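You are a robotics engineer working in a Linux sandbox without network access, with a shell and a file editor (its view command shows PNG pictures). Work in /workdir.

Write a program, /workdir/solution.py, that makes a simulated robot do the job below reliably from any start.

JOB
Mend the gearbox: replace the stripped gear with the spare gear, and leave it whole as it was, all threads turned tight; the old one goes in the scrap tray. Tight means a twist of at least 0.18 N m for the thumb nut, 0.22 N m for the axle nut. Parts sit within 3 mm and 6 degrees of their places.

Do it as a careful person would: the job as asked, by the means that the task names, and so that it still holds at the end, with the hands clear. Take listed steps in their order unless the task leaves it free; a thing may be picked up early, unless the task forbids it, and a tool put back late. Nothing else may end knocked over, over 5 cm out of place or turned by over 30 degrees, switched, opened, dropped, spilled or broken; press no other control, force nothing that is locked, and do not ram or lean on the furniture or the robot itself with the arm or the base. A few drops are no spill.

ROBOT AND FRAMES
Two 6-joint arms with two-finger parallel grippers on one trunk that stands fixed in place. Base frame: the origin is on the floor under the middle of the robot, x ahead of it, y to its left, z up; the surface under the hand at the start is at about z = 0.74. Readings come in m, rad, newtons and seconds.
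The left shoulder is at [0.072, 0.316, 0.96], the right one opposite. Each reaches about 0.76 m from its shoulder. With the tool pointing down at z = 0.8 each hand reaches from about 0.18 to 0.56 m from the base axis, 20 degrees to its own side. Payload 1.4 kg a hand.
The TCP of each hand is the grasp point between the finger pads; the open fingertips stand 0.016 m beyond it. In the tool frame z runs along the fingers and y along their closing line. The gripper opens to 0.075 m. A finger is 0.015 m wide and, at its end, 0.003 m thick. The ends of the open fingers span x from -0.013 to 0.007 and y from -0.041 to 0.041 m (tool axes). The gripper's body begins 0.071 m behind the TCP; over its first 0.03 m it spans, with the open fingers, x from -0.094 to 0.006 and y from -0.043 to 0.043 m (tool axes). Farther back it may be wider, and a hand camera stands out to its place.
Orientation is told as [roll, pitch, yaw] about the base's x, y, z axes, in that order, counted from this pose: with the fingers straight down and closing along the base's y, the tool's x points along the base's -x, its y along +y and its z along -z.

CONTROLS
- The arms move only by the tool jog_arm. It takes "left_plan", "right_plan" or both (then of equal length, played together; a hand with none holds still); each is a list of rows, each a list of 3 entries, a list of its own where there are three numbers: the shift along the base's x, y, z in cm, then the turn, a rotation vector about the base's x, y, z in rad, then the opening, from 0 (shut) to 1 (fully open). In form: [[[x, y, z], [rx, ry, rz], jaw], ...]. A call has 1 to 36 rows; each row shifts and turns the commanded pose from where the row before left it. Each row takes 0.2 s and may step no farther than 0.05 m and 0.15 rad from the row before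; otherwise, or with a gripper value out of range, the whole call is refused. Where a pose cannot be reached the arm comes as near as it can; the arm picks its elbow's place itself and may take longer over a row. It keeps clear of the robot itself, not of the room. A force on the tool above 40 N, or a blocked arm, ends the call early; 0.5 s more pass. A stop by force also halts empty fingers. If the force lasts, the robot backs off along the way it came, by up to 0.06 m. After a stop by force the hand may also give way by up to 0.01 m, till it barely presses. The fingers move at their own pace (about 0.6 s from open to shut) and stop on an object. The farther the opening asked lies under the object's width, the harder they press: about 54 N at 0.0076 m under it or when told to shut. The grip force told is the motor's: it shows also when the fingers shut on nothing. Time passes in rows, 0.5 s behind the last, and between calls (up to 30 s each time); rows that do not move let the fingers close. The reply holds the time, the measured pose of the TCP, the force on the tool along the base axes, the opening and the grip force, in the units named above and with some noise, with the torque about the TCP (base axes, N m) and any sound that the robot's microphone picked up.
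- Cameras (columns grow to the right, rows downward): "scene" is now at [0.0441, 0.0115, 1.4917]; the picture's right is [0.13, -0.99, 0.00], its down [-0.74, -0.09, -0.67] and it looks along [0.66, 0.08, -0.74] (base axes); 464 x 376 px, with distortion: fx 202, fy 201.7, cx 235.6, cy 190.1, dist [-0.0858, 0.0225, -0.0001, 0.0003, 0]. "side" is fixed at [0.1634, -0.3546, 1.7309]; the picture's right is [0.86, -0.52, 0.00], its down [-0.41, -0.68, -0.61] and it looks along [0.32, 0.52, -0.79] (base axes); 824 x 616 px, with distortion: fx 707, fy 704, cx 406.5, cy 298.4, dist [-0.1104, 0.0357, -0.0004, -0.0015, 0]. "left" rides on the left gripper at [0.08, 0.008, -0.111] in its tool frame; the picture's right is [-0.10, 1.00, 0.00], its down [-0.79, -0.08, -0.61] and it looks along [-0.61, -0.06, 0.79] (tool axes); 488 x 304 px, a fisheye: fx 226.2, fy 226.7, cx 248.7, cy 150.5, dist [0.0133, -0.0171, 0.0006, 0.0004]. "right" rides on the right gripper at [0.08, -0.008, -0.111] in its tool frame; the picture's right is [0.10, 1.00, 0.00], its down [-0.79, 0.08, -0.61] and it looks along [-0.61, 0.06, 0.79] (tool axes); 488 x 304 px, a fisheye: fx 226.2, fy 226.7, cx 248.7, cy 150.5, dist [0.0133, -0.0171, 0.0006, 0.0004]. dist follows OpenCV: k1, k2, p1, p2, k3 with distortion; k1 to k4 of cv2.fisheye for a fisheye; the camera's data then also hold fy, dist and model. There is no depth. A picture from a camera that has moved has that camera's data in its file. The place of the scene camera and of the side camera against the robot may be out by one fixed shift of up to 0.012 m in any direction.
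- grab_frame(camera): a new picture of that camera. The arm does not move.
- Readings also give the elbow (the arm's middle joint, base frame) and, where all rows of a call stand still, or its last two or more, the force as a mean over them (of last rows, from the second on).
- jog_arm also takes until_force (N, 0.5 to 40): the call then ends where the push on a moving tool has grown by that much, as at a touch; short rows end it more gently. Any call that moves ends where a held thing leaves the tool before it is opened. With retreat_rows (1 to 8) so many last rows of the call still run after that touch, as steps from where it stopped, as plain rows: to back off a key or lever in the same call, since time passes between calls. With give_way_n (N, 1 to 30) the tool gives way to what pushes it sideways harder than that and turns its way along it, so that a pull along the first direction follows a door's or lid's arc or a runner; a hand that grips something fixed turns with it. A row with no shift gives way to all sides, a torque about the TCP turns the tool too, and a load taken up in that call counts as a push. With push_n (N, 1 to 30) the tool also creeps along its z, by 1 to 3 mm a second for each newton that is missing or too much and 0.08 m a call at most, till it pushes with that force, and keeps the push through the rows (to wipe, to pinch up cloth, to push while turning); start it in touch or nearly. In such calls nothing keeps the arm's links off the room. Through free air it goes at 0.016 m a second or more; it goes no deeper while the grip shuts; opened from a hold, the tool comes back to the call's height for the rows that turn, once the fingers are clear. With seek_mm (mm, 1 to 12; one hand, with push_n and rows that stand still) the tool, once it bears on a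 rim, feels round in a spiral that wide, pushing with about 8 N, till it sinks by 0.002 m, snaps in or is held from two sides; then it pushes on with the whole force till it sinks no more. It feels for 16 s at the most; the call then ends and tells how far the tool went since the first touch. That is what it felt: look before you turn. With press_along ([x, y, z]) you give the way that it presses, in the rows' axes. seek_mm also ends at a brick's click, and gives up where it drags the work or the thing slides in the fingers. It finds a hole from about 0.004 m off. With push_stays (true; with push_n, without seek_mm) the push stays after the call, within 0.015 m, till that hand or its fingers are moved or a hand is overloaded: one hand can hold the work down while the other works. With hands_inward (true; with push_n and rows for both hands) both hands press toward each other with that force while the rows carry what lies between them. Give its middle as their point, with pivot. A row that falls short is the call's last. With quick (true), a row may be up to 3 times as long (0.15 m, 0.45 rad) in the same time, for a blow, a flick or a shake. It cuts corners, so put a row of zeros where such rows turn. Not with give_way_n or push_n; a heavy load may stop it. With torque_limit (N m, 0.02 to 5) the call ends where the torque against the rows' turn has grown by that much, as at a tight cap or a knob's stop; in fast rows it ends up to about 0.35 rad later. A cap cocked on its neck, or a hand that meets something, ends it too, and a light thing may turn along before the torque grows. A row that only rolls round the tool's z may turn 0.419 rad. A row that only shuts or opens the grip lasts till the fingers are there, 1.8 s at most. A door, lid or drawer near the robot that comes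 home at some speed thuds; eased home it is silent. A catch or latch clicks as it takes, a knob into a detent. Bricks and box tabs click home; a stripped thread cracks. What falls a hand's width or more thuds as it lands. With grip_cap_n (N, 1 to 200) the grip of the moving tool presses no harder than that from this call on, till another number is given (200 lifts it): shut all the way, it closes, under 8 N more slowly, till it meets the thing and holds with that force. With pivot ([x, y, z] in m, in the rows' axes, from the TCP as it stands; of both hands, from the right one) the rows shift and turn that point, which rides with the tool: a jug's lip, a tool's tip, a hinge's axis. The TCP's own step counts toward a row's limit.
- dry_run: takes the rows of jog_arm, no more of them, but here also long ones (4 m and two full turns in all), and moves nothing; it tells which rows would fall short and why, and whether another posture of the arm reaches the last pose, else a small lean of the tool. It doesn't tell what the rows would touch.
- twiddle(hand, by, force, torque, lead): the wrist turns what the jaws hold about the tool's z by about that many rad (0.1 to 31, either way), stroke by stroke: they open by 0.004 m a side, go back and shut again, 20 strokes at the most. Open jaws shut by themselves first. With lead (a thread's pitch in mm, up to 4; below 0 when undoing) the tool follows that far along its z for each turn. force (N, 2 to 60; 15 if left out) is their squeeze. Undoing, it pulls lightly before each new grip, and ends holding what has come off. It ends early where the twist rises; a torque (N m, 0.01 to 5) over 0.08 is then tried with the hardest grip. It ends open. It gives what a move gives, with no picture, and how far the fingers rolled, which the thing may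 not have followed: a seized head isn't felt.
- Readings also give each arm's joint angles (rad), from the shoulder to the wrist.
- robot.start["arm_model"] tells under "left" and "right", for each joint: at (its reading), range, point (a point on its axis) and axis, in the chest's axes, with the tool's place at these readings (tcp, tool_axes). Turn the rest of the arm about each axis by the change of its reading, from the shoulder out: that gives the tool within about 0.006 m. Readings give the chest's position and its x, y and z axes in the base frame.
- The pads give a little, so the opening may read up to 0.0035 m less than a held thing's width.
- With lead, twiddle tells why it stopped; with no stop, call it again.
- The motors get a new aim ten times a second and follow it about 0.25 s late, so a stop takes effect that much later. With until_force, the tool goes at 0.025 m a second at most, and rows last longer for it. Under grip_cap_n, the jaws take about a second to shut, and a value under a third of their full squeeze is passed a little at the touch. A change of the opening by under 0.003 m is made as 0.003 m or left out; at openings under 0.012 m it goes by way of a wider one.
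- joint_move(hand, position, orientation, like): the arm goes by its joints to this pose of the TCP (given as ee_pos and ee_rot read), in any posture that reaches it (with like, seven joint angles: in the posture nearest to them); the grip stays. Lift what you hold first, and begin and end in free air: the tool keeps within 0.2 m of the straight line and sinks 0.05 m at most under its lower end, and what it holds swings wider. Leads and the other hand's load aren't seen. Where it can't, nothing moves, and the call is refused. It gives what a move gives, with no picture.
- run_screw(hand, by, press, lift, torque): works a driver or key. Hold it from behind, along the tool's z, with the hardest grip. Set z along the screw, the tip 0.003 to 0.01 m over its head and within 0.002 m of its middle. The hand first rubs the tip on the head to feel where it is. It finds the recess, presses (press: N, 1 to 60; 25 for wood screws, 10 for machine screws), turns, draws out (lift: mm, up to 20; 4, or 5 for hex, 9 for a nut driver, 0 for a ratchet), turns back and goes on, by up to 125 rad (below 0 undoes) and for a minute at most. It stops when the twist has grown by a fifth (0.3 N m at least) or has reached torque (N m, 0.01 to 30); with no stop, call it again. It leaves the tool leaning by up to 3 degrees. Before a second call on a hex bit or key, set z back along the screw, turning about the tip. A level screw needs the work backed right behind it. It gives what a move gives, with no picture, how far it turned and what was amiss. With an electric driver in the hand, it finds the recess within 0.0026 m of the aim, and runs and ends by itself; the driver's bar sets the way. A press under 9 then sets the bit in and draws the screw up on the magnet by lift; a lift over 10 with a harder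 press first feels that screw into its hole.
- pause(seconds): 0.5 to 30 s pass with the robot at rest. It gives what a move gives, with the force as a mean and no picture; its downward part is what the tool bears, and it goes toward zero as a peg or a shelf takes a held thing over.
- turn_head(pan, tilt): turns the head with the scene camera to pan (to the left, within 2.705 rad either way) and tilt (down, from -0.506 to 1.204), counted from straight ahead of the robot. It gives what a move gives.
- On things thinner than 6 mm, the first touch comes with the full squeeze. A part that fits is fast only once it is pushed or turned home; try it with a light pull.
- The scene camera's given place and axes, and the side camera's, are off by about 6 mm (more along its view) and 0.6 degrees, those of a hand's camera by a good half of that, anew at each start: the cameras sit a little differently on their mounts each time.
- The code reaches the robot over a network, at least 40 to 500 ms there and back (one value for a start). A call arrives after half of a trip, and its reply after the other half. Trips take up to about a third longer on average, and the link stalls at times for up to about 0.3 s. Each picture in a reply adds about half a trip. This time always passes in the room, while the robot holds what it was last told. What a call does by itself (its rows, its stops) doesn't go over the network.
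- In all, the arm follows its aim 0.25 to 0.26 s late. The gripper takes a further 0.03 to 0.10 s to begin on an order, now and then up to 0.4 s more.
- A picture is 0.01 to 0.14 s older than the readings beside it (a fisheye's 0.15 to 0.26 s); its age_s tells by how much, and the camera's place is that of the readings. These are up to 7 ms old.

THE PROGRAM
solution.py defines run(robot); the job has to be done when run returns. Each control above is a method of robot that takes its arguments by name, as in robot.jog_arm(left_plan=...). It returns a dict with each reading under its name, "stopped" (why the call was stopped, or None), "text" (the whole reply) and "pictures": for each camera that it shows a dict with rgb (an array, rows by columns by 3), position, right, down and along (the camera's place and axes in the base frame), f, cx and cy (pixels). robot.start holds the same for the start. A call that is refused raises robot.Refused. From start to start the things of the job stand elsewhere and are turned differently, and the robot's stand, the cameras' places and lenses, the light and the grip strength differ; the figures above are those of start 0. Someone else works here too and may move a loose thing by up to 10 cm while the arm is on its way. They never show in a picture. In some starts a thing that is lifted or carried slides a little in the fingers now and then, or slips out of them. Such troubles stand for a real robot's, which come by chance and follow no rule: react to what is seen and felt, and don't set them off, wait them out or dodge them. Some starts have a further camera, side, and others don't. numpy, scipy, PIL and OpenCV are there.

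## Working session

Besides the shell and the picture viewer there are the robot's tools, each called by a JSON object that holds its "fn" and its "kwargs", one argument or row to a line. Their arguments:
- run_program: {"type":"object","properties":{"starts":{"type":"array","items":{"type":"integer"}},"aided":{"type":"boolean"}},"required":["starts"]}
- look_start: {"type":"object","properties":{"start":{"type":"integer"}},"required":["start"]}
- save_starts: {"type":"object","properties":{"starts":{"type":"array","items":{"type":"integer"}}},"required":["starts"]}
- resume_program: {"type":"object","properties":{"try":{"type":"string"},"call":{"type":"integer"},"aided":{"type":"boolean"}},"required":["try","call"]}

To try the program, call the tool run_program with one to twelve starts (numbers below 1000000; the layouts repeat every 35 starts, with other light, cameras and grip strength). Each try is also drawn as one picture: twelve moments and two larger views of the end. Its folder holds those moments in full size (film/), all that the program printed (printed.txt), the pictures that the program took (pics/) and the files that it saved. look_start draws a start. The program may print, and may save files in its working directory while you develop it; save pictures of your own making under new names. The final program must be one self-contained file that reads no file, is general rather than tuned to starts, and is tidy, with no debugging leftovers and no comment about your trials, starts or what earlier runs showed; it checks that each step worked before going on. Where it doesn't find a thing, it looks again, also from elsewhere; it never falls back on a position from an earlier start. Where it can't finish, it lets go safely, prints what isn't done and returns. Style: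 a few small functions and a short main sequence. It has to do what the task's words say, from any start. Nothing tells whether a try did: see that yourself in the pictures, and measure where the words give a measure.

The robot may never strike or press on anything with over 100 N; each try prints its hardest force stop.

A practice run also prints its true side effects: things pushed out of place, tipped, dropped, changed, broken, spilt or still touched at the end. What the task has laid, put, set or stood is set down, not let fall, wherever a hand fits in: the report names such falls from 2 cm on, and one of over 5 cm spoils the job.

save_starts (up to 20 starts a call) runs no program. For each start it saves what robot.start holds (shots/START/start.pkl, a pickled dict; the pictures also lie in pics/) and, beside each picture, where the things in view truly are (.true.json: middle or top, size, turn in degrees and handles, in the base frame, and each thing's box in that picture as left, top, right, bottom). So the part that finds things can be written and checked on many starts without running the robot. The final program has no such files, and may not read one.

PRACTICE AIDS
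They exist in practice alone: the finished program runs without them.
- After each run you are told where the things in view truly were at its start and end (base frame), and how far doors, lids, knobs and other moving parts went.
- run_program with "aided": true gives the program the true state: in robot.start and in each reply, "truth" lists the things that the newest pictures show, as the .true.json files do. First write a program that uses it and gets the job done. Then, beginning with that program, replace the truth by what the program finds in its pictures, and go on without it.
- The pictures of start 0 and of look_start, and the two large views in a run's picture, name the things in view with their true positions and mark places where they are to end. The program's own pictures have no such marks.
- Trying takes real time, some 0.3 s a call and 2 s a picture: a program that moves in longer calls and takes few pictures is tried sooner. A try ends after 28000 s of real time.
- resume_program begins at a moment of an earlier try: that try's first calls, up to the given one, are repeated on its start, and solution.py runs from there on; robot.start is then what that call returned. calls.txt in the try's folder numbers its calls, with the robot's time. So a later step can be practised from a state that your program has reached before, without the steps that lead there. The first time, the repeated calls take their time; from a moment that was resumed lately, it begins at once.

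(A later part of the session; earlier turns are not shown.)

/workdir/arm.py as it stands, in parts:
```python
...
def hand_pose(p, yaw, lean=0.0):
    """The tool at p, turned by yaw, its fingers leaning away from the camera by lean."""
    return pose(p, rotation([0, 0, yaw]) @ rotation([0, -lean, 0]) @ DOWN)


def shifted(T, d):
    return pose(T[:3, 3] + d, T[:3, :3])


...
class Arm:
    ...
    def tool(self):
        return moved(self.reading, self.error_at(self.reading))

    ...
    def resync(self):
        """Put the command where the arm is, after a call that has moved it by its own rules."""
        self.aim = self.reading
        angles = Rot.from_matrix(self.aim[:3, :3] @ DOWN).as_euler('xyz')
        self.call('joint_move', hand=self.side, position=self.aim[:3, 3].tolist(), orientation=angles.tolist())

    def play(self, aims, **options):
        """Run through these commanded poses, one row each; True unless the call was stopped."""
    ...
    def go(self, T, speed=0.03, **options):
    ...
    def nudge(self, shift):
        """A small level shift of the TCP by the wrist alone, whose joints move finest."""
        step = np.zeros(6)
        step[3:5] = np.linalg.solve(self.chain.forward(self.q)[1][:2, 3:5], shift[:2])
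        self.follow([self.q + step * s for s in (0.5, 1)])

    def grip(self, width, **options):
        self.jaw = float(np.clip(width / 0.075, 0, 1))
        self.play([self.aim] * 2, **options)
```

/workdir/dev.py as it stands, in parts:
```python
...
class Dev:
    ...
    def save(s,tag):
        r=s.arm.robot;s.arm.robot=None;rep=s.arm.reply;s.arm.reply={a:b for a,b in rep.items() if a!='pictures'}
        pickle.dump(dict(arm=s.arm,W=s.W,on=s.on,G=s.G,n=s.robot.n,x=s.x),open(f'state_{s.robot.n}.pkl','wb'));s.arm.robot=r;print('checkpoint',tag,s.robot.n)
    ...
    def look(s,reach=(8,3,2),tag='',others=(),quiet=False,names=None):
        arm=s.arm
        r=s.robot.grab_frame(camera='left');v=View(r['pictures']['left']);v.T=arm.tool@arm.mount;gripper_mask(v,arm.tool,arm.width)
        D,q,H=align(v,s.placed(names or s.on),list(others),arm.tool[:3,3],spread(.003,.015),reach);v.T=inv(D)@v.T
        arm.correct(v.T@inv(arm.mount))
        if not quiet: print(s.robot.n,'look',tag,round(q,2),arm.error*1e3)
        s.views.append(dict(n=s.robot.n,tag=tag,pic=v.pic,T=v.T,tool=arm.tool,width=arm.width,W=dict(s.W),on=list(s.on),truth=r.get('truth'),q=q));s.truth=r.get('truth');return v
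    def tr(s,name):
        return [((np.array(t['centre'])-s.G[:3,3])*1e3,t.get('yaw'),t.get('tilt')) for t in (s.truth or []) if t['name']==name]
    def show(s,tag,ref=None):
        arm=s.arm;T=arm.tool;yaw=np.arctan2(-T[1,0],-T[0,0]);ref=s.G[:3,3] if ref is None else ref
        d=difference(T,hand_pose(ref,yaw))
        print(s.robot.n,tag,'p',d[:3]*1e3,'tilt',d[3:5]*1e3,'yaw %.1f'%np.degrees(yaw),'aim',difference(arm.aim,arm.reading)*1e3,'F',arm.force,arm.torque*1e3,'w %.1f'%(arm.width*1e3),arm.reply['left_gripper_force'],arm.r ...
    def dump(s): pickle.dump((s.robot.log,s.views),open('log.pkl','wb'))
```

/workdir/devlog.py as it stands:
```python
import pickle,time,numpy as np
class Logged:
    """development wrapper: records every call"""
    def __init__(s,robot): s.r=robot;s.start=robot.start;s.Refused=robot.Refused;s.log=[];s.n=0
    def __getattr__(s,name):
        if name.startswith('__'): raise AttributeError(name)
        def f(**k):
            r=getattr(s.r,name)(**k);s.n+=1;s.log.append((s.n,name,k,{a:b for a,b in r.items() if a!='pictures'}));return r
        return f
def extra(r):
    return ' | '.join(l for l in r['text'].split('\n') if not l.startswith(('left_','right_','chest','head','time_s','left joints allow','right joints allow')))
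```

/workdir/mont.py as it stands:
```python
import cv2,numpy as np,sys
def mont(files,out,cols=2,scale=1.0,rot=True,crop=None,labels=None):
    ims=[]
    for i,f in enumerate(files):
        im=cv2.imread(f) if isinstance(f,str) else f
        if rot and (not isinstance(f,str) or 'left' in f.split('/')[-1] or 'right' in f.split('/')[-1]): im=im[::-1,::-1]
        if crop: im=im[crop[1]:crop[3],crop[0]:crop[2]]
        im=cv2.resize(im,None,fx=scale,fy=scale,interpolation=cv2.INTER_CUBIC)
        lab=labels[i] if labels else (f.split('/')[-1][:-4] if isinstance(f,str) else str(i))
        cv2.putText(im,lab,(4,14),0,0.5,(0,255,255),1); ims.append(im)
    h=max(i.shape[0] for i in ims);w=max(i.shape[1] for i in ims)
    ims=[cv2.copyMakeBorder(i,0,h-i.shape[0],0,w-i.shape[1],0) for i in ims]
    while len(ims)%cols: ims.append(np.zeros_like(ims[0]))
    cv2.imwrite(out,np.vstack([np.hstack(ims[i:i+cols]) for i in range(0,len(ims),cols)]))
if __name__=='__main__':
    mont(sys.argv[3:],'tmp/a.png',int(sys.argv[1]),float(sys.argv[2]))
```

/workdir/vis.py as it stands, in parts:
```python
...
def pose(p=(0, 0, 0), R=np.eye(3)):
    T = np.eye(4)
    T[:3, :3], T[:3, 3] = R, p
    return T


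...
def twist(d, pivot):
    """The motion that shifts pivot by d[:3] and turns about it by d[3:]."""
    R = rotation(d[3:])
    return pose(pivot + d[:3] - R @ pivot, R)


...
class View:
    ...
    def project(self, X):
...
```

```bash
cd /workdir; head -24 runs/009_start0/printed.txt | cut -c1-200; cat > solution.py <<'EOF'
import sys;sys.path.insert(0,'/workdir')
from dev import *
def run(robot):
    d=Dev(robot,'/workdir/runs/009_start0/state_72.pkl');arm=d.arm
    try:
        y0,y1=np.radians(35),np.radians(115)
        at=lambda yaw,z:hand_pose([.507,.35,z],yaw)@pose([-.002,0,0])
        z=.902
        for i in range(14):
            arm.resync()
            arm.go(at(y0,z),.01);d.show('at')
            arm.grip(0,grip_cap_n=40)
            T=arm.tool
            arm.go(twist(np.r_[0,0,0,0,0,(y1-y0)],d.G[:3,3])@T);d.show('turn')
            d.look(quiet=True);print(d.tr('axle nut'))
            a=arm.aim;z0=arm.tool[2,3]
            arm.play([shifted(arm.reading,[0,0,.022])]*4);d.show('pull')
            if arm.tool[2,3]>z0+.003: break
            arm.play([arm.reading]*2)
            arm.grip(.058);z+=.0003
        d.look();print(d.tr('axle nut'))
        d.save('end')
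    finally:
        d.dump()
EOF
```

```text
4 look  0.84 [  1.    1.2   1.2  19.1 -30.8 -17.3]
5 look  0.84 [  0.9   1.2   1.1  19.4 -32.3 -18.2]
miss 0.00404857685543863
7 look  0.82 [ -0.5  -0.2   0.8  24.8 -22.4 -24.4]
checkpoint above 7
9 at p [  0.7   0.9 899.2] tilt [ 0.4 -4.1] yaw 34.9 aim [  7.    2.4  -8.3 -14.3 -13.8  23.3] F [-4.7 -1.5 -0.6] [ 50.  20. -40.] w 58.0 0.0  
10 look  0.81 [ -1.2  -0.6   0.6  25.9 -17.8 -24.9]
[(array([  0.,   0., 891.]), -90.0, 0)]
11 grip p [  2.5   1.8 898.8] tilt [-1.5 -6.6] yaw 35.2 aim [  4.6   1.   -8.1 -12.1  -6.6  17.9] F [ 1.  -0.1  3.1] [330. 170. -90.] w 36.1 31.7  
12 turn p [  1.    3.7 899.5] tilt [ 13.2 -11.6] yaw 74.6 aim [  3.1   6.9  11.3  14.6 -33.9  31.5] F [ 4.7 -0.2  0.5] [ 40.  70. -70.] w 36.1 31.6  
13 turn p [ -0.2   0.7 899.5] tilt [  8.8 -11.6] yaw 114.0 aim [  4.   -3.8  12.9 -10.  -36.8  24.2] F [ 3.   1.3 -0.5] [ 210. -300. -100.] w 36.1 32.7  
14 look  0.83 [ -2.3   1.8   0.2  24.6 -13.7 -22. ]
[(array([  0.,   0., 891.]), -11.0, 0)]
15 pull p [ -3.4   4.  899.3] tilt [11.1 11.9] yaw 114.1 aim [  1.8  -1.   21.8  -3.4 -19.7   0. ] F [ -5.8  -1.2 -11.6] [  60. -580.   60.] w 36.1 31.7  
19 at p [  2.   -0.9 898.9] tilt [-3.1 -6.4] yaw 35.1 aim [ -2.9  -4.9  -6.4 -17.7  27.1 -23.1] F [-5.9  0.4 -1.3] [ 30. -90.  40.] w 58.2 0.0  
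20 look  0.78 [  0.3   2.    0.5  27.3 -20.9 -15.1]
[(array([  0.,   0., 891.]), -11.0, 0)]
21 again p [  2.8   2.8 900.4] tilt [  2.4 -12.5] yaw 35.4 aim [ -6.9   2.3  13.4  -1.2   0.9 -11.1] F [4.2 0.6 0. ] [-10. -40.  30.] w 58.2 0.1  
22 grip p [  0.3   3.5 899.2] tilt [ 3.4 -1.3] yaw 35.4 aim [ -4.4   1.6  14.6  -2.  -10.2  -9.7] F [ 3.  -0.8  0.2] [ 0. 50. 50.] w 37.3 32.3  
23 turn p [  1.4   4.6 898.8] tilt [ 10.7 -16.9] yaw 75.0 aim [  0.5   3.3  12.9   1.5 -24.8  27.2] F [5.9 0.2 1.1] [170. 290. -80.] w 37.0 32.8  
24 turn p [  1.3   1.6 898.3] tilt [ 10.8 -14.4] yaw 114.5 aim [  0.4  -6.6  14.3 -16.5 -28.5  16.8] F [ 4.1  0.9 -1.2] [ 100. -240.  -80.] w 37.0 32.1  
25 look  0.81 [ -2.    2.    0.1  22.3 -16.  -21.7]
[(array([  0.,   0., 892.]), 67.0, 0)]
26 pull p [ -2.4   2.1 898.3] tilt [8.  3.7] yaw 114.2 aim [  1.5  -0.8  21.6  -2.4 -13.8  -0.7] F [ -3.4  -1.7 -10.6] [ -70. -230.   50.] w 37.0 32.1  
```

{"fn": "resume_program", "kwargs": {
  "try": "009_start0",
  "call": 72,
  "aided": true
}}

```text
start 0: the program ran to its end; ended at 377 s after 113 calls; force stops 0; side effects: none; picture: runs/010_start0/film.png
truly, at the start (base frame, m): spare gear middle [0.614, 0.213, 0.754], turned -5.0 degrees; output gear middle [0.507, 0.35, 0.827], turned -90.0 degrees; drive wheel middle [0.507, 0.35, 0.854], turned -90.0 degrees; bearing bridge middle [0.507, 0.317, 0.809], turned -90.0 degrees; spacer middle [0.507, 0.35, 0.877], turned -90.0 degrees; thumb nut middle [0.507, 0.398, 0.821], turned -90.0 degrees; thumb nut middle [0.507, 0.237, 0.821], turned -90.0 degrees; axle nut middle [0.507, 0.35, 0.891], turned -90.0 degrees; stripped gear middle [0.507, 0.307, 0.786], turned -90.0 degrees; scrap tray top [0.54, -0.203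, 0.744], turned -88.0 degrees; scrap tray middle [0.54, -0.203, 0.754], turned -88.0 degrees
truly, at the end (base frame, m): spare gear middle [0.614, 0.213, 0.754], turned -5.0 degrees; output gear middle [0.507, 0.35, 0.827], turned -90.0 degrees; drive wheel middle [0.507, 0.35, 0.854], turned -90.0 degrees; bearing bridge middle [0.507, 0.317, 0.809], turned -90.0 degrees; spacer middle [0.507, 0.35, 0.877], turned -90.0 degrees; thumb nut middle [0.507, 0.398, 0.821], turned -90.0 degrees; thumb nut middle [0.507, 0.237, 0.821], turned -90.0 degrees; axle nut middle [0.507, 0.35, 0.897], turned 55.0 degrees; stripped gear middle [0.507, 0.307, 0.786], turned -90.0 degrees; scrap tray top [0.54, -0.203, 0.744], turned -88.0 degrees; scrap tray middle [0.54, -0.203, 0.754], turned -88.0 degrees; leaflet middle [0.844, 0.204, 0.873], turned -92.0 degrees
 -4.9  -6.7 -17.6  26.8 -17.7] F [-4.3 -0.1 -0.1] [ 50. -50. -10.] w 58.0 0.0  
148 turn p [ -1.6   2.8 903.9] tilt [19.2  4.8] yaw 114.4 aim [  5.4  -8.2  13.1 -20.8 -46.9   4.7] F [5.  2.2 0.5] [ 10. 210. -90.] w 36.1 32.1  
[(array([  0.,   0., 895.]), 97.0, 0)]
150 pull p [ -3.5   4.2 904.2] tilt [22.  24.6] yaw 114.7 aim [  1.8  -0.9  21.8  -3.3 -19.3  -1. ] F [-6.  -1.9 -9.9] [ -50. -470.  -10.] w 36.1 32.1  
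154 at p [  1.2  -0.3 904.5] tilt [ -1.3 -11.8] yaw 35.0 aim [ -2.3  -5.5  -7.1 -18.5  24.9 -22. ] F [-4.6 -0.9 -1. ] [ 50. -30.  30.] w 58.2 0.0  
156 turn p [ -1.9   2.8 904.5] tilt [20.3  0.8] yaw 114.7 aim [  5.1  -8.7  13.1 -21.9 -43.7   1. ] F [5.2 1.7 2.1] [  40.  530. -100.] w 37.3 32.2  
[(array([  0.,   0., 896.]), 176.0, 0)]
158 pull p [ -3.    3.9 904.6] tilt [24.9 18. ] yaw 114.9 aim [  1.5  -1.5  21.9   0.4 -18.   -4.3] F [ -4.7  -1.9 -10.1] [  30. -360.   40.] w 37.0 31.9  
162 at p [  2.8  -0.9 904.8] tilt [ -1.3 -14.7] yaw 35.1 aim [ -3.8  -4.9  -7.1 -18.6  27.  -23.3] F [-4.8 -1.  -1.3] [ 50. -90.  20.] w 58.2 0.0  
164 turn p [ -1.3   3.  904.9] tilt [17.9  7.2] yaw 113.7 aim [  4.6  -7.9  13.2 -16.7 -48.2  16.5] F [3.1 2.2 0.1] [ 100. -370.  -80.] w 37.7 32.3  
[(array([  0.,   0., 896.]), -106.0, 0)]
166 pull p [ -3.2   3.9 905.5] tilt [18.4 27.9] yaw 113.8 aim [  1.7  -0.9  21.5  -1.6 -19.9  -0.8] F [ -4.3  -1.9 -11.4] [ -30. -410.  -30.] w 37.7 32.3  
170 at p [  1.7  -1.6 904.7] tilt [ -2.8 -11.2] yaw 34.8 aim [ -2.8  -4.2  -6.7 -17.   23.4 -18.4] F [-4.  -0.7 -0.7] [ 40. -40.  40.] w 57.7 0.1  
172 turn p [ -0.9   2.  904.9] tilt [16.4  3.4] yaw 114.3 aim [  4.8  -8.1  13.1 -18.2 -44.1   6. ] F [4.8 1.5 0.2] [ 40. 100. -80.] w 37.7 32.2  
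[(array([  0.,   0., 896.]), -26.0, 0)]
174 pull p [ -2.8   3.  905. ] tilt [18.3 24.4] yaw 114.3 aim [  1.7  -1.1  21.8  -3.3 -20.1  -0.1] F [ -4.6  -1.9 -11.6] [  50. -310.    0.] w 37.7 32.8  
178 at p [  1.3  -0.7 905.2] tilt [ -3.2 -12.7] yaw 35.0 aim [ -2.4  -5.1  -7.  -16.5  24.9 -21.9] F [-6.  -0.7 -1.5] [ 40. -40.  50.] w 57.7 0.1  
180 turn p [ -1.5   2.5 905.3] tilt [15.3  2.6] yaw 113.9 aim [  5.2  -8.   12.9 -16.5 -43.9  15.2] F [3.1 2.2 0.2] [ 60. -80. -70.] w 36.8 32.5  
[(array([  0.,   0., 897.]), 55.0, 0)]
182 pull p [ -3.2   4.6 905.7] tilt [22.2 21.1] yaw 113.9 aim [  1.8  -1.9  21.6  -6.  -19.4  -0.7] F [ -5.   -2.7 -10. ] [  90. -330.   20.] w 36.8 31.8  
185 look  0.74 [ -1.4   0.1   1.1  19.7 -20.  -23. ]
[(array([  0.,   0., 897.]), 55.0, 0)]
checkpoint end 185
```

```bash
cd /workdir; head -3 runs/010_start0/calls.txt | cut -c1-200; tail -3 runs/010_start0/calls.txt | cut -c1-200; grep array runs/010_start0/printed.txt; ls runs/010_start0/pics | tail -3; python3 mont.py 2 2 $(ls runs/010_start0/pics/*left.png | head -1) $(ls runs/010_start0/pics/*left.png | tail -1)
```

```text
1 1.1 s jog_arm
2 2.0 s joint_move
3 6.8 s jog_arm
183 375.2 s jog_arm
184 376.5 s jog_arm
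185 376.7 s grab_frame
[(array([  0.,   0., 893.]), 102.0, 0)]
[(array([  0.,   0., 893.]), -180.0, 0)]
[(array([  0.,   0., 894.]), -101.0, 0)]
[(array([  0.,   0., 894.]), -21.0, 0)]
[(array([  0.,   0., 894.]), 59.0, 0)]
[(array([  0.,   0., 894.]), 138.0, 0)]
[(array([  0.,   0., 895.]), -143.0, 0)]
[(array([  0.,   0., 895.]), -64.0, 0)]
[(array([  0.,   0., 895.]), 16.0, 0)]
[(array([  0.,   0., 895.]), 97.0, 0)]
[(array([  0.,   0., 896.]), 176.0, 0)]
[(array([  0.,   0., 896.]), -106.0, 0)]
[(array([  0.,   0., 896.]), -26.0, 0)]
[(array([  0.,   0., 897.]), 55.0, 0)]
[(array([  0.,   0., 897.]), 55.0, 0)]
218_left.png
223_left.json
223_left.png
```

View /workdir/tmp/a.png

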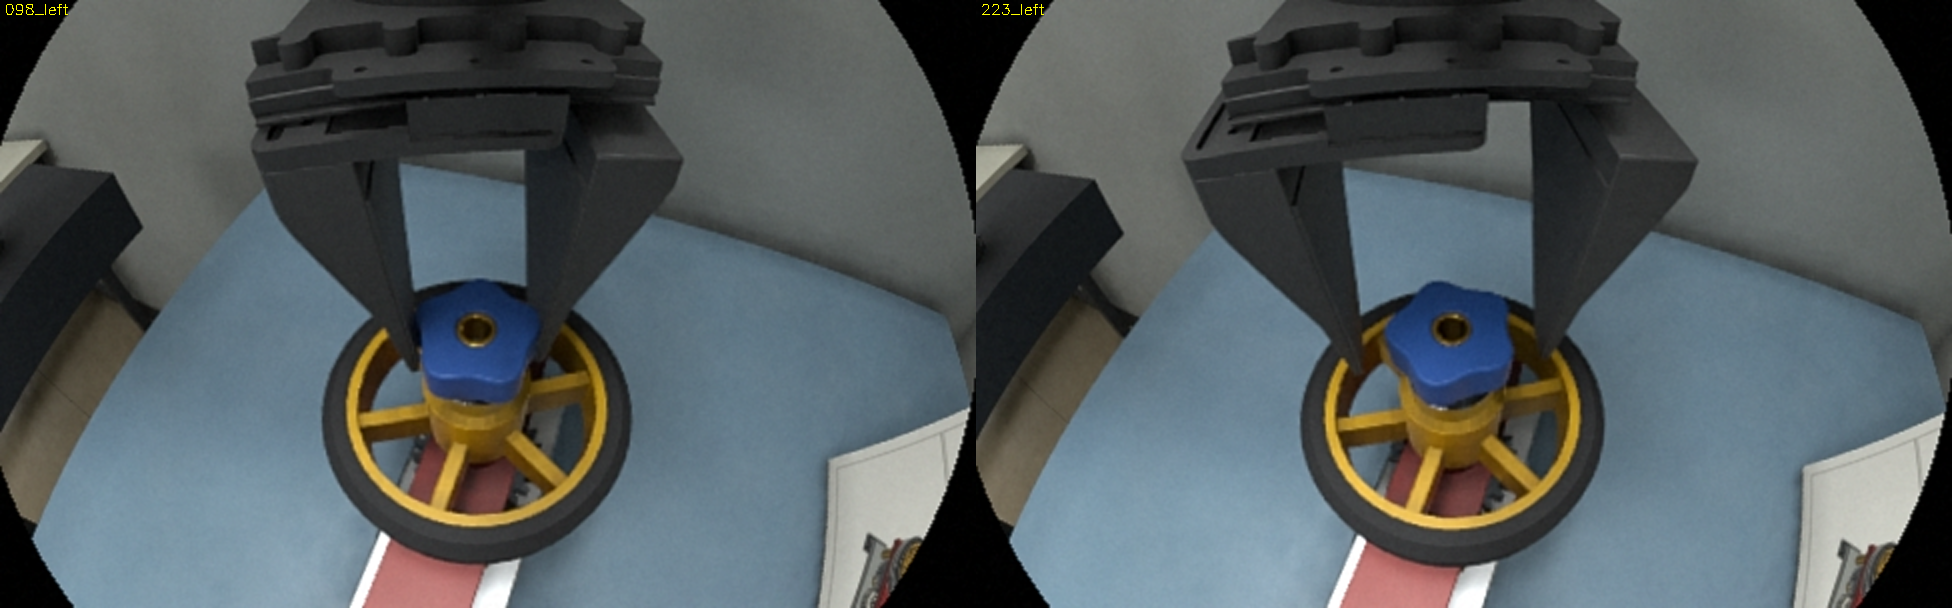

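```bash
cd /workdir; sed -i 's#009_start0/state_72#010_start0/state_185#; s/z=.902/z=.906/; s/;d.show(.at.)//; s/;d.show(.turn.)//' solution.py; cat solution.py
```

```text
import sys;sys.path.insert(0,'/workdir')
from dev import *
def run(robot):
    d=Dev(robot,'/workdir/runs/010_start0/state_185.pkl');arm=d.arm
    try:
        y0,y1=np.radians(35),np.radians(115)
        at=lambda yaw,z:hand_pose([.507,.35,z],yaw)@pose([-.002,0,0])
        z=.906
        for i in range(14):
            arm.resync()
            arm.go(at(y0,z),.01)
            arm.grip(0,grip_cap_n=40)
            T=arm.tool
            arm.go(twist(np.r_[0,0,0,0,0,(y1-y0)],d.G[:3,3])@T)
            d.look(quiet=True);print(d.tr('axle nut'))
            a=arm.aim;z0=arm.tool[2,3]
            arm.play([shifted(arm.reading,[0,0,.022])]*4);d.show('pull')
            if arm.tool[2,3]>z0+.003: break
            arm.play([arm.reading]*2)
            arm.grip(.058);z+=.0003
        d.look();print(d.tr('axle nut'))
        d.save('end')
    finally:
        d.dump()
```

{"fn": "resume_program", "kwargs": {
  "try": "010_start0",
  "call": 185,
  "aided": true
}}

```text
start 0: the program ran to its end; ended at 515 s after 63 calls; force stops 0; side effects: drive axle nut is still touched; picture: runs/011_start0/film.png
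truly, at the start (base frame, m): spare gear middle [0.614, 0.213, 0.754], turned -5.0 degrees; output gear middle [0.507, 0.35, 0.827], turned -90.0 degrees; drive wheel middle [0.507, 0.35, 0.854], turned -90.0 degrees; bearing bridge middle [0.507, 0.317, 0.809], turned -90.0 degrees; spacer middle [0.507, 0.35, 0.877], turned -90.0 degrees; thumb nut middle [0.507, 0.398, 0.821], turned -90.0 degrees; thumb nut middle [0.507, 0.237, 0.821], turned -90.0 degrees; axle nut middle [0.507, 0.35, 0.891], turned -90.0 degrees; stripped gear middle [0.507, 0.307, 0.786], turned -90.0 degrees; scrap tray top [0.54, -0.203, 0.744], turned -88.0 degrees; scrap tray middle [0.54, -0.203, 0.754], turned -88.0 degrees
truly, at the end (base frame, m): spare gear middle [0.614, 0.213, 0.754], turned -5.0 degrees; output gear middle [0.507, 0.35, 0.827], turned -90.0 degrees; drive wheel middle [0.507, 0.35, 0.854], turned -90.0 degrees; bearing bridge middle [0.507, 0.317, 0.809], turned -90.0 degrees; spacer middle [0.507, 0.35, 0.877], turned -90.0 degrees; thumb nut middle [0.507, 0.398, 0.821], turned -90.0 degrees; thumb nut middle [0.507, 0.237, 0.821], turned -90.0 degrees; axle nut middle [0.509, 0.35, 0.914], turned -32.0 degrees; stripped gear middle [0.507, 0.307, 0.786], turned -90.0 degrees; scrap tray top [0.54, -0.203, 0.744], turned -88.0 degrees; scrap tray middle [0.54, -0.203, 0.754], turned -88.0 degrees; leaflet middle [0.844, 0.204, 0.873], turned -92.0 degrees
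[(array([  0.,   0., 897.]), 133.0, 0)]
191 pull p [ -3.2   4.2 905.1] tilt [18.1 26.4] yaw 113.4 aim [  1.6  -1.   21.5   0.5 -19.5  -3.3] F [ -6.7  -2.  -11.9] [  30. -650.  -40.] w 36.1 32.3  
[(array([  0.,   0., 897.]), -149.0, 0)]
199 pull p [ -2.6   3.1 904.8] tilt [23.2 28. ] yaw 113.7 aim [  1.4  -0.8  21.7   0.8 -19.8  -1.8] F [-4.3 -1.7 -9.4] [ -10. -320.  -10.] w 37.0 31.9  
[(array([  0.,   0., 897.]), -70.0, 0)]
207 pull p [ -3.5   3.9 906.5] tilt [22.8 26. ] yaw 114.2 aim [  1.6  -0.4  21.7  -2.4 -20.8   0.5] F [ -5.5  -2.1 -10.8] [  20. -360.  -30.] w 37.7 31.6  
[(array([  0.,   0., 898.]), 10.0, 0)]
215 pull p [ -3.1   3.8 905.7] tilt [30.1 23.3] yaw 114.8 aim [  1.6  -1.   21.8  -2.1 -16.3  -2.4] F [-5.5 -1.2 -9.5] [ -10. -270.   10.] w 37.7 32.6  
[(array([  0.,   0., 898.]), 91.0, 0)]
223 pull p [ -2.9   3.8 907.3] tilt [29.3 24.1] yaw 113.4 aim [  1.6  -1.2  21.8  -7.8 -20.2   1.5] F [ -5.   -2.  -10.3] [ 100. -360.  -60.] w 36.8 35.6  
[(array([  0.,   0., 898.]), 169.0, 0)]
231 pull p [ -2.7   3.4 907.1] tilt [17.7 22.3] yaw 114.4 aim [  1.5  -1.4  21.6   1.1 -20.   -3.4] F [ -6.   -2.3 -11.6] [ -10. -420.  -20.] w 36.3 32.2  
[(array([  0.,   0., 899.]), -112.0, 0)]
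239 pull p [ -3.    2.8 906.8] tilt [25.8 21. ] yaw 114.4 aim [  1.6  -0.6  21.6  -0.9 -20.7   0.4] F [ -5.8  -1.8 -11.5] [   0. -380.   20.] w 37.3 31.8  
[(array([  0.,   0., 899.]), -32.0, 0)]
247 pull p [ -1.1   3.3 921. ] tilt [24.8 11.4] yaw 114.7 aim [-0.1 -1.3  8.  -1.7 -3.3 -3.4] F [-2.5  0.6 -1.2] [ 10. -40.   0.] w 37.7 31.8  
248 look  0.72 [ -1.1   1.2   0.9  20.2 -19.9 -20.6]
[(array([  1.,   0., 914.]), -32.0, 0)]
checkpoint end 248
```

```bash
cd /workdir
cat > solution.py <<'EOF'
import sys;sys.path.insert(0,'/workdir')
from dev import *
def run(robot):
    d=Dev(robot,'/workdir/runs/011_start0/state_248.pkl');arm=d.arm
    R=np.radians
    try:
        d.on.remove('axle nut')
        arm.go(shifted(arm.tool,[-.005,0,.02]));d.look(tag='nut held')
        arm.go(hand_pose([.40,.35,.94],R(90)));arm.go(hand_pose([.33,.50,.80],R(0)));arm.resync();d.robot.grab_frame(camera='left')
        arm.go(hand_pose([.33,.50,.760],R(0)),.006);d.show('down',np.array([.33,.5,0]))
        arm.go(hand_pose([.33,.50,.752],R(0)),.006);d.show('down',np.array([.33,.5,0]))
        arm.grip(.06);arm.go(hand_pose([.33,.50,.80],R(0)));d.robot.grab_frame(camera='left')
        arm.go(hand_pose([.36,.40,.94],0));arm.grip(.075);arm.resync()
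        for p,yaw,lean in [((.46,.35,.93),0,0),((.507,.35,.915),90,0),((.507,.37,.92),90,0),((.507,.39,.92),90,0),((.507,.41,.915),90,0),((.52,.35,.93),0,25),((.55,.35,.94),0,30),((.53,.35,.93),0,50),((.507,.35,.93),-90,0),((.507,.31,.92),-90,0)]:
            arm.go(hand_pose(p,R(yaw),R(lean)));d.look(tag='nonut')
        arm.go(hand_pose([.46,.35,.94],0));arm.go(hand_pose([.507,.35,.92],R(90)))
        d.save('end')
    finally:
        d.dump()
EOF
```

```text
(no output)
```

{"fn": "resume_program", "kwargs": {
  "try": "011_start0",
  "call": 248,
  "aided": true
}}

```text
start 0: the program ran to its end; ended at 587 s after 36 calls; force stops 0; side effects: none; picture: runs/012_start0/film.png
truly, at the start (base frame, m): spare gear middle [0.614, 0.213, 0.754], turned -5.0 degrees; output gear middle [0.507, 0.35, 0.827], turned -90.0 degrees; drive wheel middle [0.507, 0.35, 0.854], turned -90.0 degrees; bearing bridge middle [0.507, 0.317, 0.809], turned -90.0 degrees; spacer middle [0.507, 0.35, 0.877], turned -90.0 degrees; thumb nut middle [0.507, 0.398, 0.821], turned -90.0 degrees; thumb nut middle [0.507, 0.237, 0.821], turned -90.0 degrees; axle nut middle [0.507, 0.35, 0.891], turned -90.0 degrees; stripped gear middle [0.507, 0.307, 0.786], turned -90.0 degrees; scrap tray top [0.54, -0.203, 0.744], turned -88.0 degrees; scrap tray middle [0.54, -0.203, 0.754], turned -88.0 degrees
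truly, at the end (base frame, m): spare gear middle [0.614, 0.213, 0.754], turned -5.0 degrees; output gear middle [0.507, 0.35, 0.827], turned -90.0 degrees; drive wheel middle [0.507, 0.35, 0.854], turned -90.0 degrees; bearing bridge middle [0.507, 0.317, 0.809], turned -90.0 degrees; spacer middle [0.507, 0.35, 0.877], turned -90.0 degrees; thumb nut middle [0.507, 0.398, 0.821], turned -90.0 degrees; thumb nut middle [0.507, 0.237, 0.821], turned -90.0 degrees; axle nut middle [0.325, 0.5, 0.749], turned -147.0 degrees; stripped gear middle [0.507, 0.307, 0.786], turned -90.0 degrees; scrap tray top [0.54, -0.203, 0.744], turned -88.0 degrees; scrap tray middle [0.54, -0.203, 0.754], turned -88.0 degrees; leaflet middle [0.844, 0.204, 0.873], turned -92.0 degrees
250 look nut held 0.77 [ -1.2  -0.2   0.3  16.9 -18.3 -23.5]
255 down p [ -1.6  -0.9 758.4] tilt [-5.6  9.9] yaw -0.2 aim [ -2.8  -1.9  -9.3   8.1  15.5 -18.8] F [0.2 0.2 0.8] [-10.  10.  40.] w 37.7 31.9  
256 down p [ -2.5  -1.4 757. ] tilt [-7.1 13.5] yaw 0.0 aim [ -2.5  -2.4 -16.2  -3.3   3.9  11.5] F [-0.3  0.2  8.2] [-50. -70. -30.] w 37.7 31.8  
264 look nonut 0.84 [  0.9   1.3   1.4  18.9 -29.3 -17.1]
266 look nonut 0.88 [ -1.9  -0.6  -0.1  19.8 -11.8 -23.4]
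268 look nonut 0.9 [ -0.5  -0.6   0.6  21.4 -17.5 -18.9]
270 look nonut 0.9 [ -0.4   0.    0.2  17.9 -17.4 -18.8]
272 look nonut 0.9 [ -0.4   0.4  -0.   19.7 -17.6 -19. ]
274 look nonut 0.88 [ -1.3   1.8   2.   29.3 -18.5  -3.7]
276 look nonut 0.89 [ -1.2   0.6   2.4  27.6 -15.7  -4.8]
278 look nonut 0.73 [-1.5 -1.4  3.1 29.2 -8.2  1.3]
280 look nonut 0.79 [  0.9  -0.8   3.1  15.6 -27.2 -12.5]
282 look nonut 0.87 [  1.4  -0.7   2.8  13.  -30.  -15.2]
checkpoint end 284
```

```bash
cd /workdir; cat > crops.py <<'EOF'
"""python3 crops.py run x,y,z(mm rel. axle) half(px) scale cols [tag]  -> tmp/a.png crops round a world point"""
import sys,pickle
from vis import *
from mont import mont
def crops(views,P,half,scale,cols,out='tmp/a.png',gamma=.7):
    ims=[];labs=[]
    for r in views:
        v=View(r['pic']);v.T=r['T'];c=v.project(P(r) if callable(P) else P)
        M=np.array([[-scale,0,(half+c[0])*scale],[0,-scale,(half+c[1])*scale]],float)
        im=cv2.warpAffine((255*np.clip(v.rgb[...,::-1]/240,0,1)**gamma).astype(np.uint8),M,(int(2*half*scale),)*2,flags=cv2.INTER_CUBIC)
        ims.append(im);labs.append(f"{r['n']} {r['tag']}")
    mont(ims,out,cols,1,rot=False,labels=labs)
if __name__=='__main__':
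    log,views=pickle.load(open(f'runs/{sys.argv[1]}/log.pkl','rb'))
    if len(sys.argv)>6: views=[r for r in views if r['tag'] in sys.argv[6].split(',') or str(r['n']) in sys.argv[6].split(',')]
    crops(views,np.array(eval(sys.argv[2]))/1e3+[.507,.35,0],int(sys.argv[3]),float(sys.argv[4]),int(sys.argv[5]))
EOF
python3 crops.py 012_start0 0,0,878 45 4.5 4
```

```text
(no output)
```

View /workdir/tmp/a.png

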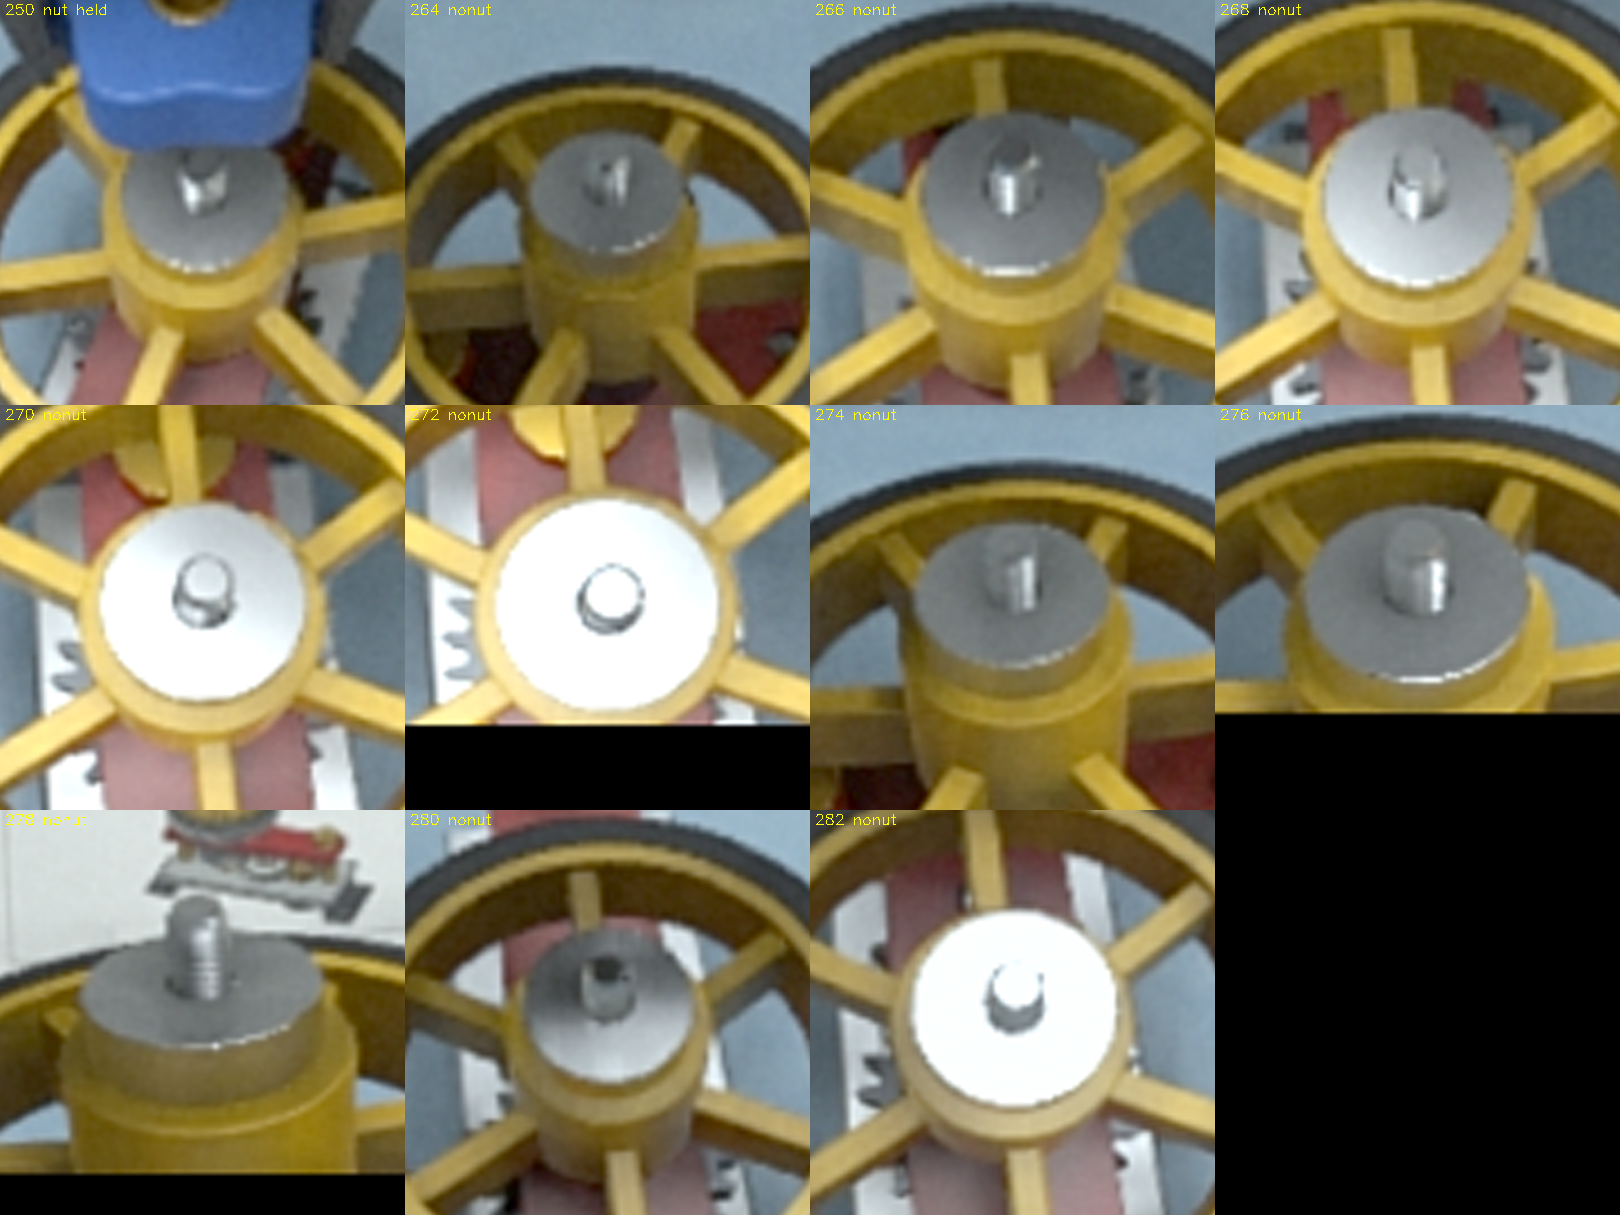

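```bash
cd /workdir; cat >> dev.py <<'EOF'
    def pic(s,tag):
        arm=s.arm;r=s.robot.grab_frame(camera='left');v=View(r['pictures']['left']);v.T=arm.tool@arm.mount
        s.views.append(dict(n=s.robot.n,tag=tag,pic=v.pic,T=v.T,tool=arm.tool,width=arm.width,W=dict(s.W),on=list(s.on),truth=r.get('truth'),q=0));s.truth=r.get('truth')
    def pick(s,name,p,yaw,opening,lift,force=25,dx=.002):
        arm=s.arm;T=hand_pose(p,np.radians(yaw))@pose([-dx,0,0])
        arm.jaw=opening/.075
        arm.go(shifted(T,[0,0,.02]));arm.resync();s.look(quiet=True)
        arm.go(T,.006);s.show('at '+name,np.r_[p[:2],0])
        for i in range(2):
            if np.linalg.norm((T[:3,3]-arm.tool[:3,3])[:2])>.001: arm.nudge(T[:3,3]-arm.tool[:3,3]);s.show('nudge',np.r_[p[:2],0])
        s.look(tag='pre '+name,quiet=True)
        arm.grip(0,grip_cap_n=force);s.show('grip',np.r_[p[:2],0]);s.look(tag='grip '+name,quiet=True)
        s.on.remove(name);s.x['h']=arm.tool[2,3]-s.W[name][2,3]
        arm.go(shifted(arm.tool,[0,0,lift]),.008);s.show('lifted',np.r_[p[:2],0]);s.look(tag='held '+name,quiet=True);print(s.tr(TRUE[name]))
    def park(s,name,xy,yaw,opening,high=.93):
        arm=s.arm;R=np.radians;z=.74+s.x['h']
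        arm.go(hand_pose([.40,(xy[1]+.35)/2,high],R(yaw)));arm.go(hand_pose([*xy,high],R(yaw)));arm.go(hand_pose([*xy,z+.03],R(yaw)));arm.resync();s.pic('over table '+name)
        arm.go(hand_pose([*xy,z-.004],R(yaw)),.006);s.show('down',np.r_[xy,0]);arm.resync()
        arm.grip(opening);s.pic('parked '+name);arm.go(hand_pose([*xy,z+.04],R(yaw)),.01);s.pic('parked '+name);print(s.tr(TRUE[name]))
        arm.go(hand_pose([*xy,high],R(yaw)));arm.grip(.075);arm.resync()
    def survey(s,tag,poses):
        for p,yaw,lean in poses:
            s.arm.go(hand_pose(s.G[:3,3]+np.array(p)/1e3,np.radians(yaw),np.radians(lean)));s.look(tag=tag,quiet=True)
TRUE={'axle nut':'axle nut','spacer':'spacer','wheel':'drive wheel','near nut':'thumb nut','far nut':'thumb nut','bridge':'bearing bridge','output gear':'output gear','old gear':'stripped gear','new gear':'spare gear'}
EOF
cat > solution.py <<'EOF'
import sys;sys.path.insert(0,'/workdir')
from dev import *
def run(robot):
    d=Dev(robot,'/workdir/runs/012_start0/state_284.pkl');arm=d.arm
    R=np.radians
    try:
        d.pick('spacer',[.507,.35,.891],90,.05,.035)
        d.park('spacer',[.40,.52],0,.05)
        arm.go(hand_pose([.44,.35,.94],0))
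        d.survey('nospacer',[((-40,0,930),0,0),((0,0,915),90,0),((0,30,915),90,0),((0,55,915),90,0),((30,0,930),0,30),((10,0,925),0,50),((-40,0,930),0,0),((0,0,915),90,0)])
        d.save('nospacer')
        d.pick('wheel',[.507,.35,.877],90,.055,.062,force=40)
        d.save('wheel held')
        d.park('wheel',[.30,.36],0,.055,high=.95)
        arm.go(hand_pose([.44,.35,.94],0))
        d.survey('nowheel',[((-40,0,930),0,0),((0,0,915),90,0),((0,30,915),90,0),((0,55,915),90,0),((30,0,930),0,30),((10,0,925),0,50),((-50,0,920),0,20),((-50,0,860),0,30),((-50,-40,850),0,30),((-50,-100,850),0,30),((-50,-100,850),0,0),((-50,-40,900),0,0),((0,-60,860),90,0),((0,-113,860),90,0)])
        d.save('end')
    finally:
        d.dump()
EOF
```

```text
(no output)
```

{"fn": "resume_program", "kwargs": {
  "try": "012_start0",
  "call": 284,
  "aided": true
}}

```text
start 0: the program ran to its end; ended at 744 s after 93 calls; force stops 0; side effects: none; picture: runs/013_start0/film.png
truly, at the start (base frame, m): spare gear middle [0.614, 0.213, 0.754], turned -5.0 degrees; output gear middle [0.507, 0.35, 0.827], turned -90.0 degrees; drive wheel middle [0.507, 0.35, 0.854], turned -90.0 degrees; bearing bridge middle [0.507, 0.317, 0.809], turned -90.0 degrees; spacer middle [0.507, 0.35, 0.877], turned -90.0 degrees; thumb nut middle [0.507, 0.398, 0.821], turned -90.0 degrees; thumb nut middle [0.507, 0.237, 0.821], turned -90.0 degrees; axle nut middle [0.507, 0.35, 0.891], turned -90.0 degrees; stripped gear middle [0.507, 0.307, 0.786], turned -90.0 degrees; scrap tray top [0.54, -0.203, 0.744], turned -88.0 degrees; scrap tray middle [0.54, -0.203, 0.754], turned -88.0 degrees
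truly, at the end (base frame, m): spare gear middle [0.614, 0.213, 0.754], turned -5.0 degrees; output gear middle [0.507, 0.35, 0.827], turned -90.0 degrees; drive wheel middle [0.291, 0.357, 0.769], turned 179.0 degrees; bearing bridge middle [0.507, 0.317, 0.809], turned -90.0 degrees; spacer middle [0.399, 0.517, 0.744], turned -180.0 degrees; thumb nut middle [0.507, 0.398, 0.821], turned -90.0 degrees; thumb nut middle [0.507, 0.237, 0.821], turned -90.0 degrees; axle nut middle [0.345, 0.345, 0.749], turned 100.0 degrees; stripped gear middle [0.507, 0.307, 0.786], turned -90.0 degrees; scrap tray top [0.54, -0.203, 0.744], turned -88.0 degrees; scrap tray middle [0.54, -0.203, 0.754], turned -88.0 degrees; leaflet middle [0.844, 0.204, 0.873], turned -92.0 degrees
288 at spacer p [ -0.5   1.4 894. ] tilt [-1.6  1.4] yaw 89.9 aim [  5.6  -1.2  10.5  -5.1 -47.6  12.9] F [ 4.9 -0.1  0. ] [ 20.  50. -40.] w 49.9 0.0  
290 grip p [ -0.3   1.1 893.3] tilt [1.3 1.2] yaw 89.9 aim [  5.1  -0.8  10.5  -5.8 -43.9  12.5] F [4.7 1.1 0.6] [ 10. 120. -20.] w 28.3 21.6  
292 lifted p [ -1.    0.8 923.4] tilt [1.3 8.5] yaw 89.9 aim [-1.1  0.3 -2.8 -6.6 22.6  1.9] F [-5.2 -0.4 -2.8] [ 10. -60. -20.] w 28.3 21.0  
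[(array([  0.,   0., 908.]), -90.0, 0)]
299 down p [ -2.3   0.3 760.3] tilt [-5.2 12.2] yaw 0.2 aim [ -5.8   3.  -17.2   8.7  12.7  -7.9] F [2.3 0.8 6.8] [20.  0. 40.] w 28.3 21.4  
[(array([-108.,  167.,  744.]), -180.0, 0)]
checkpoint nospacer 324
328 at wheel p [  0.3  -0.6 877.8] tilt [-2.3  2.3] yaw 89.6 aim [  0.4  -4.5 -14.9 -17.7  14.3   9.4] F [-0.5  0.3  1.7] [-20.  70. -30.] w 55.0 0.0  
329 nudge p [ -0.7   2.5 876.8] tilt [16.4  6.4] yaw 89.6 aim [ 0.2  2.1 -0.4 12.6  1.2  0.5] F [ 0.7  0.1 -0.1] [-10.  40.  10.] w 55.0 0.1  
331 grip p [ -0.7   3.9 877. ] tilt [13.5  5.5] yaw 89.8 aim [ 0.   1.6 -0.3 12.4  1.7 -0.1] F [-1.5 -0.5  0.4] [-20. -30. -20.] w 37.5 35.4  
333 lifted p [ -0.7   3.7 932.4] tilt [12.1 21.7] yaw 89.6 aim [-1.2 -0.4 -1.2 -2.9 17.1 -1.2] F [-5.8 -0.7 -3.3] [-40. -70. -10.] w 37.5 36.1  
[(array([  0.,   0., 909.]), -90.0, 0)]
checkpoint wheel held 334
340 down p [ -8.5   0.5 790.6] tilt [-1.7 45.3] yaw 0.4 aim [  2.    3.2 -22.2  13.5 -22.5   3.3] F [ 1.7 -1.3 19.2] [-110.  140.  -10.] w 37.5 31.9  
[(array([-216.,    7.,  769.]), 179.0, 10)]
checkpoint end 377
```

```bash
cd /workdir; python3 - <<'EOF'
import pickle
for run in ('012','013'):
  log,views=pickle.load(open(f'runs/{run}_start0/log.pkl','rb'))
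  last=None
  for n,name,k,r in log:
    t=[(t['centre'],t['yaw']) for t in r.get('truth',[]) if t['name']=='axle nut']
    if t and t!=last: print(run,n,name,r.get('time_s'),t);last=t
EOF
```

```text
012 249 jog_arm 516.3 [([0.504, 0.351, 0.932], -32.0)]
012 251 jog_arm 519.2 [([0.4, 0.348, 0.936], -56.0)]
012 252 jog_arm 524.6 [([0.326, 0.5, 0.789], -146.0)]
012 255 jog_arm 529.2 [([0.326, 0.501, 0.751], -147.0)]
012 256 jog_arm 531.1 [([0.325, 0.5, 0.75], -147.0)]
012 257 jog_arm 533.6 [([0.325, 0.5, 0.749], -147.0)]
013 285 jog_arm 586.8 [([0.345, 0.345, 0.749], 100.0)]
013 340 jog_arm 684.9 [([0.345, 0.345, 0.75], 100.0)]
013 341 joint_move 685.8 [([0.345, 0.345, 0.749], 100.0)]
```

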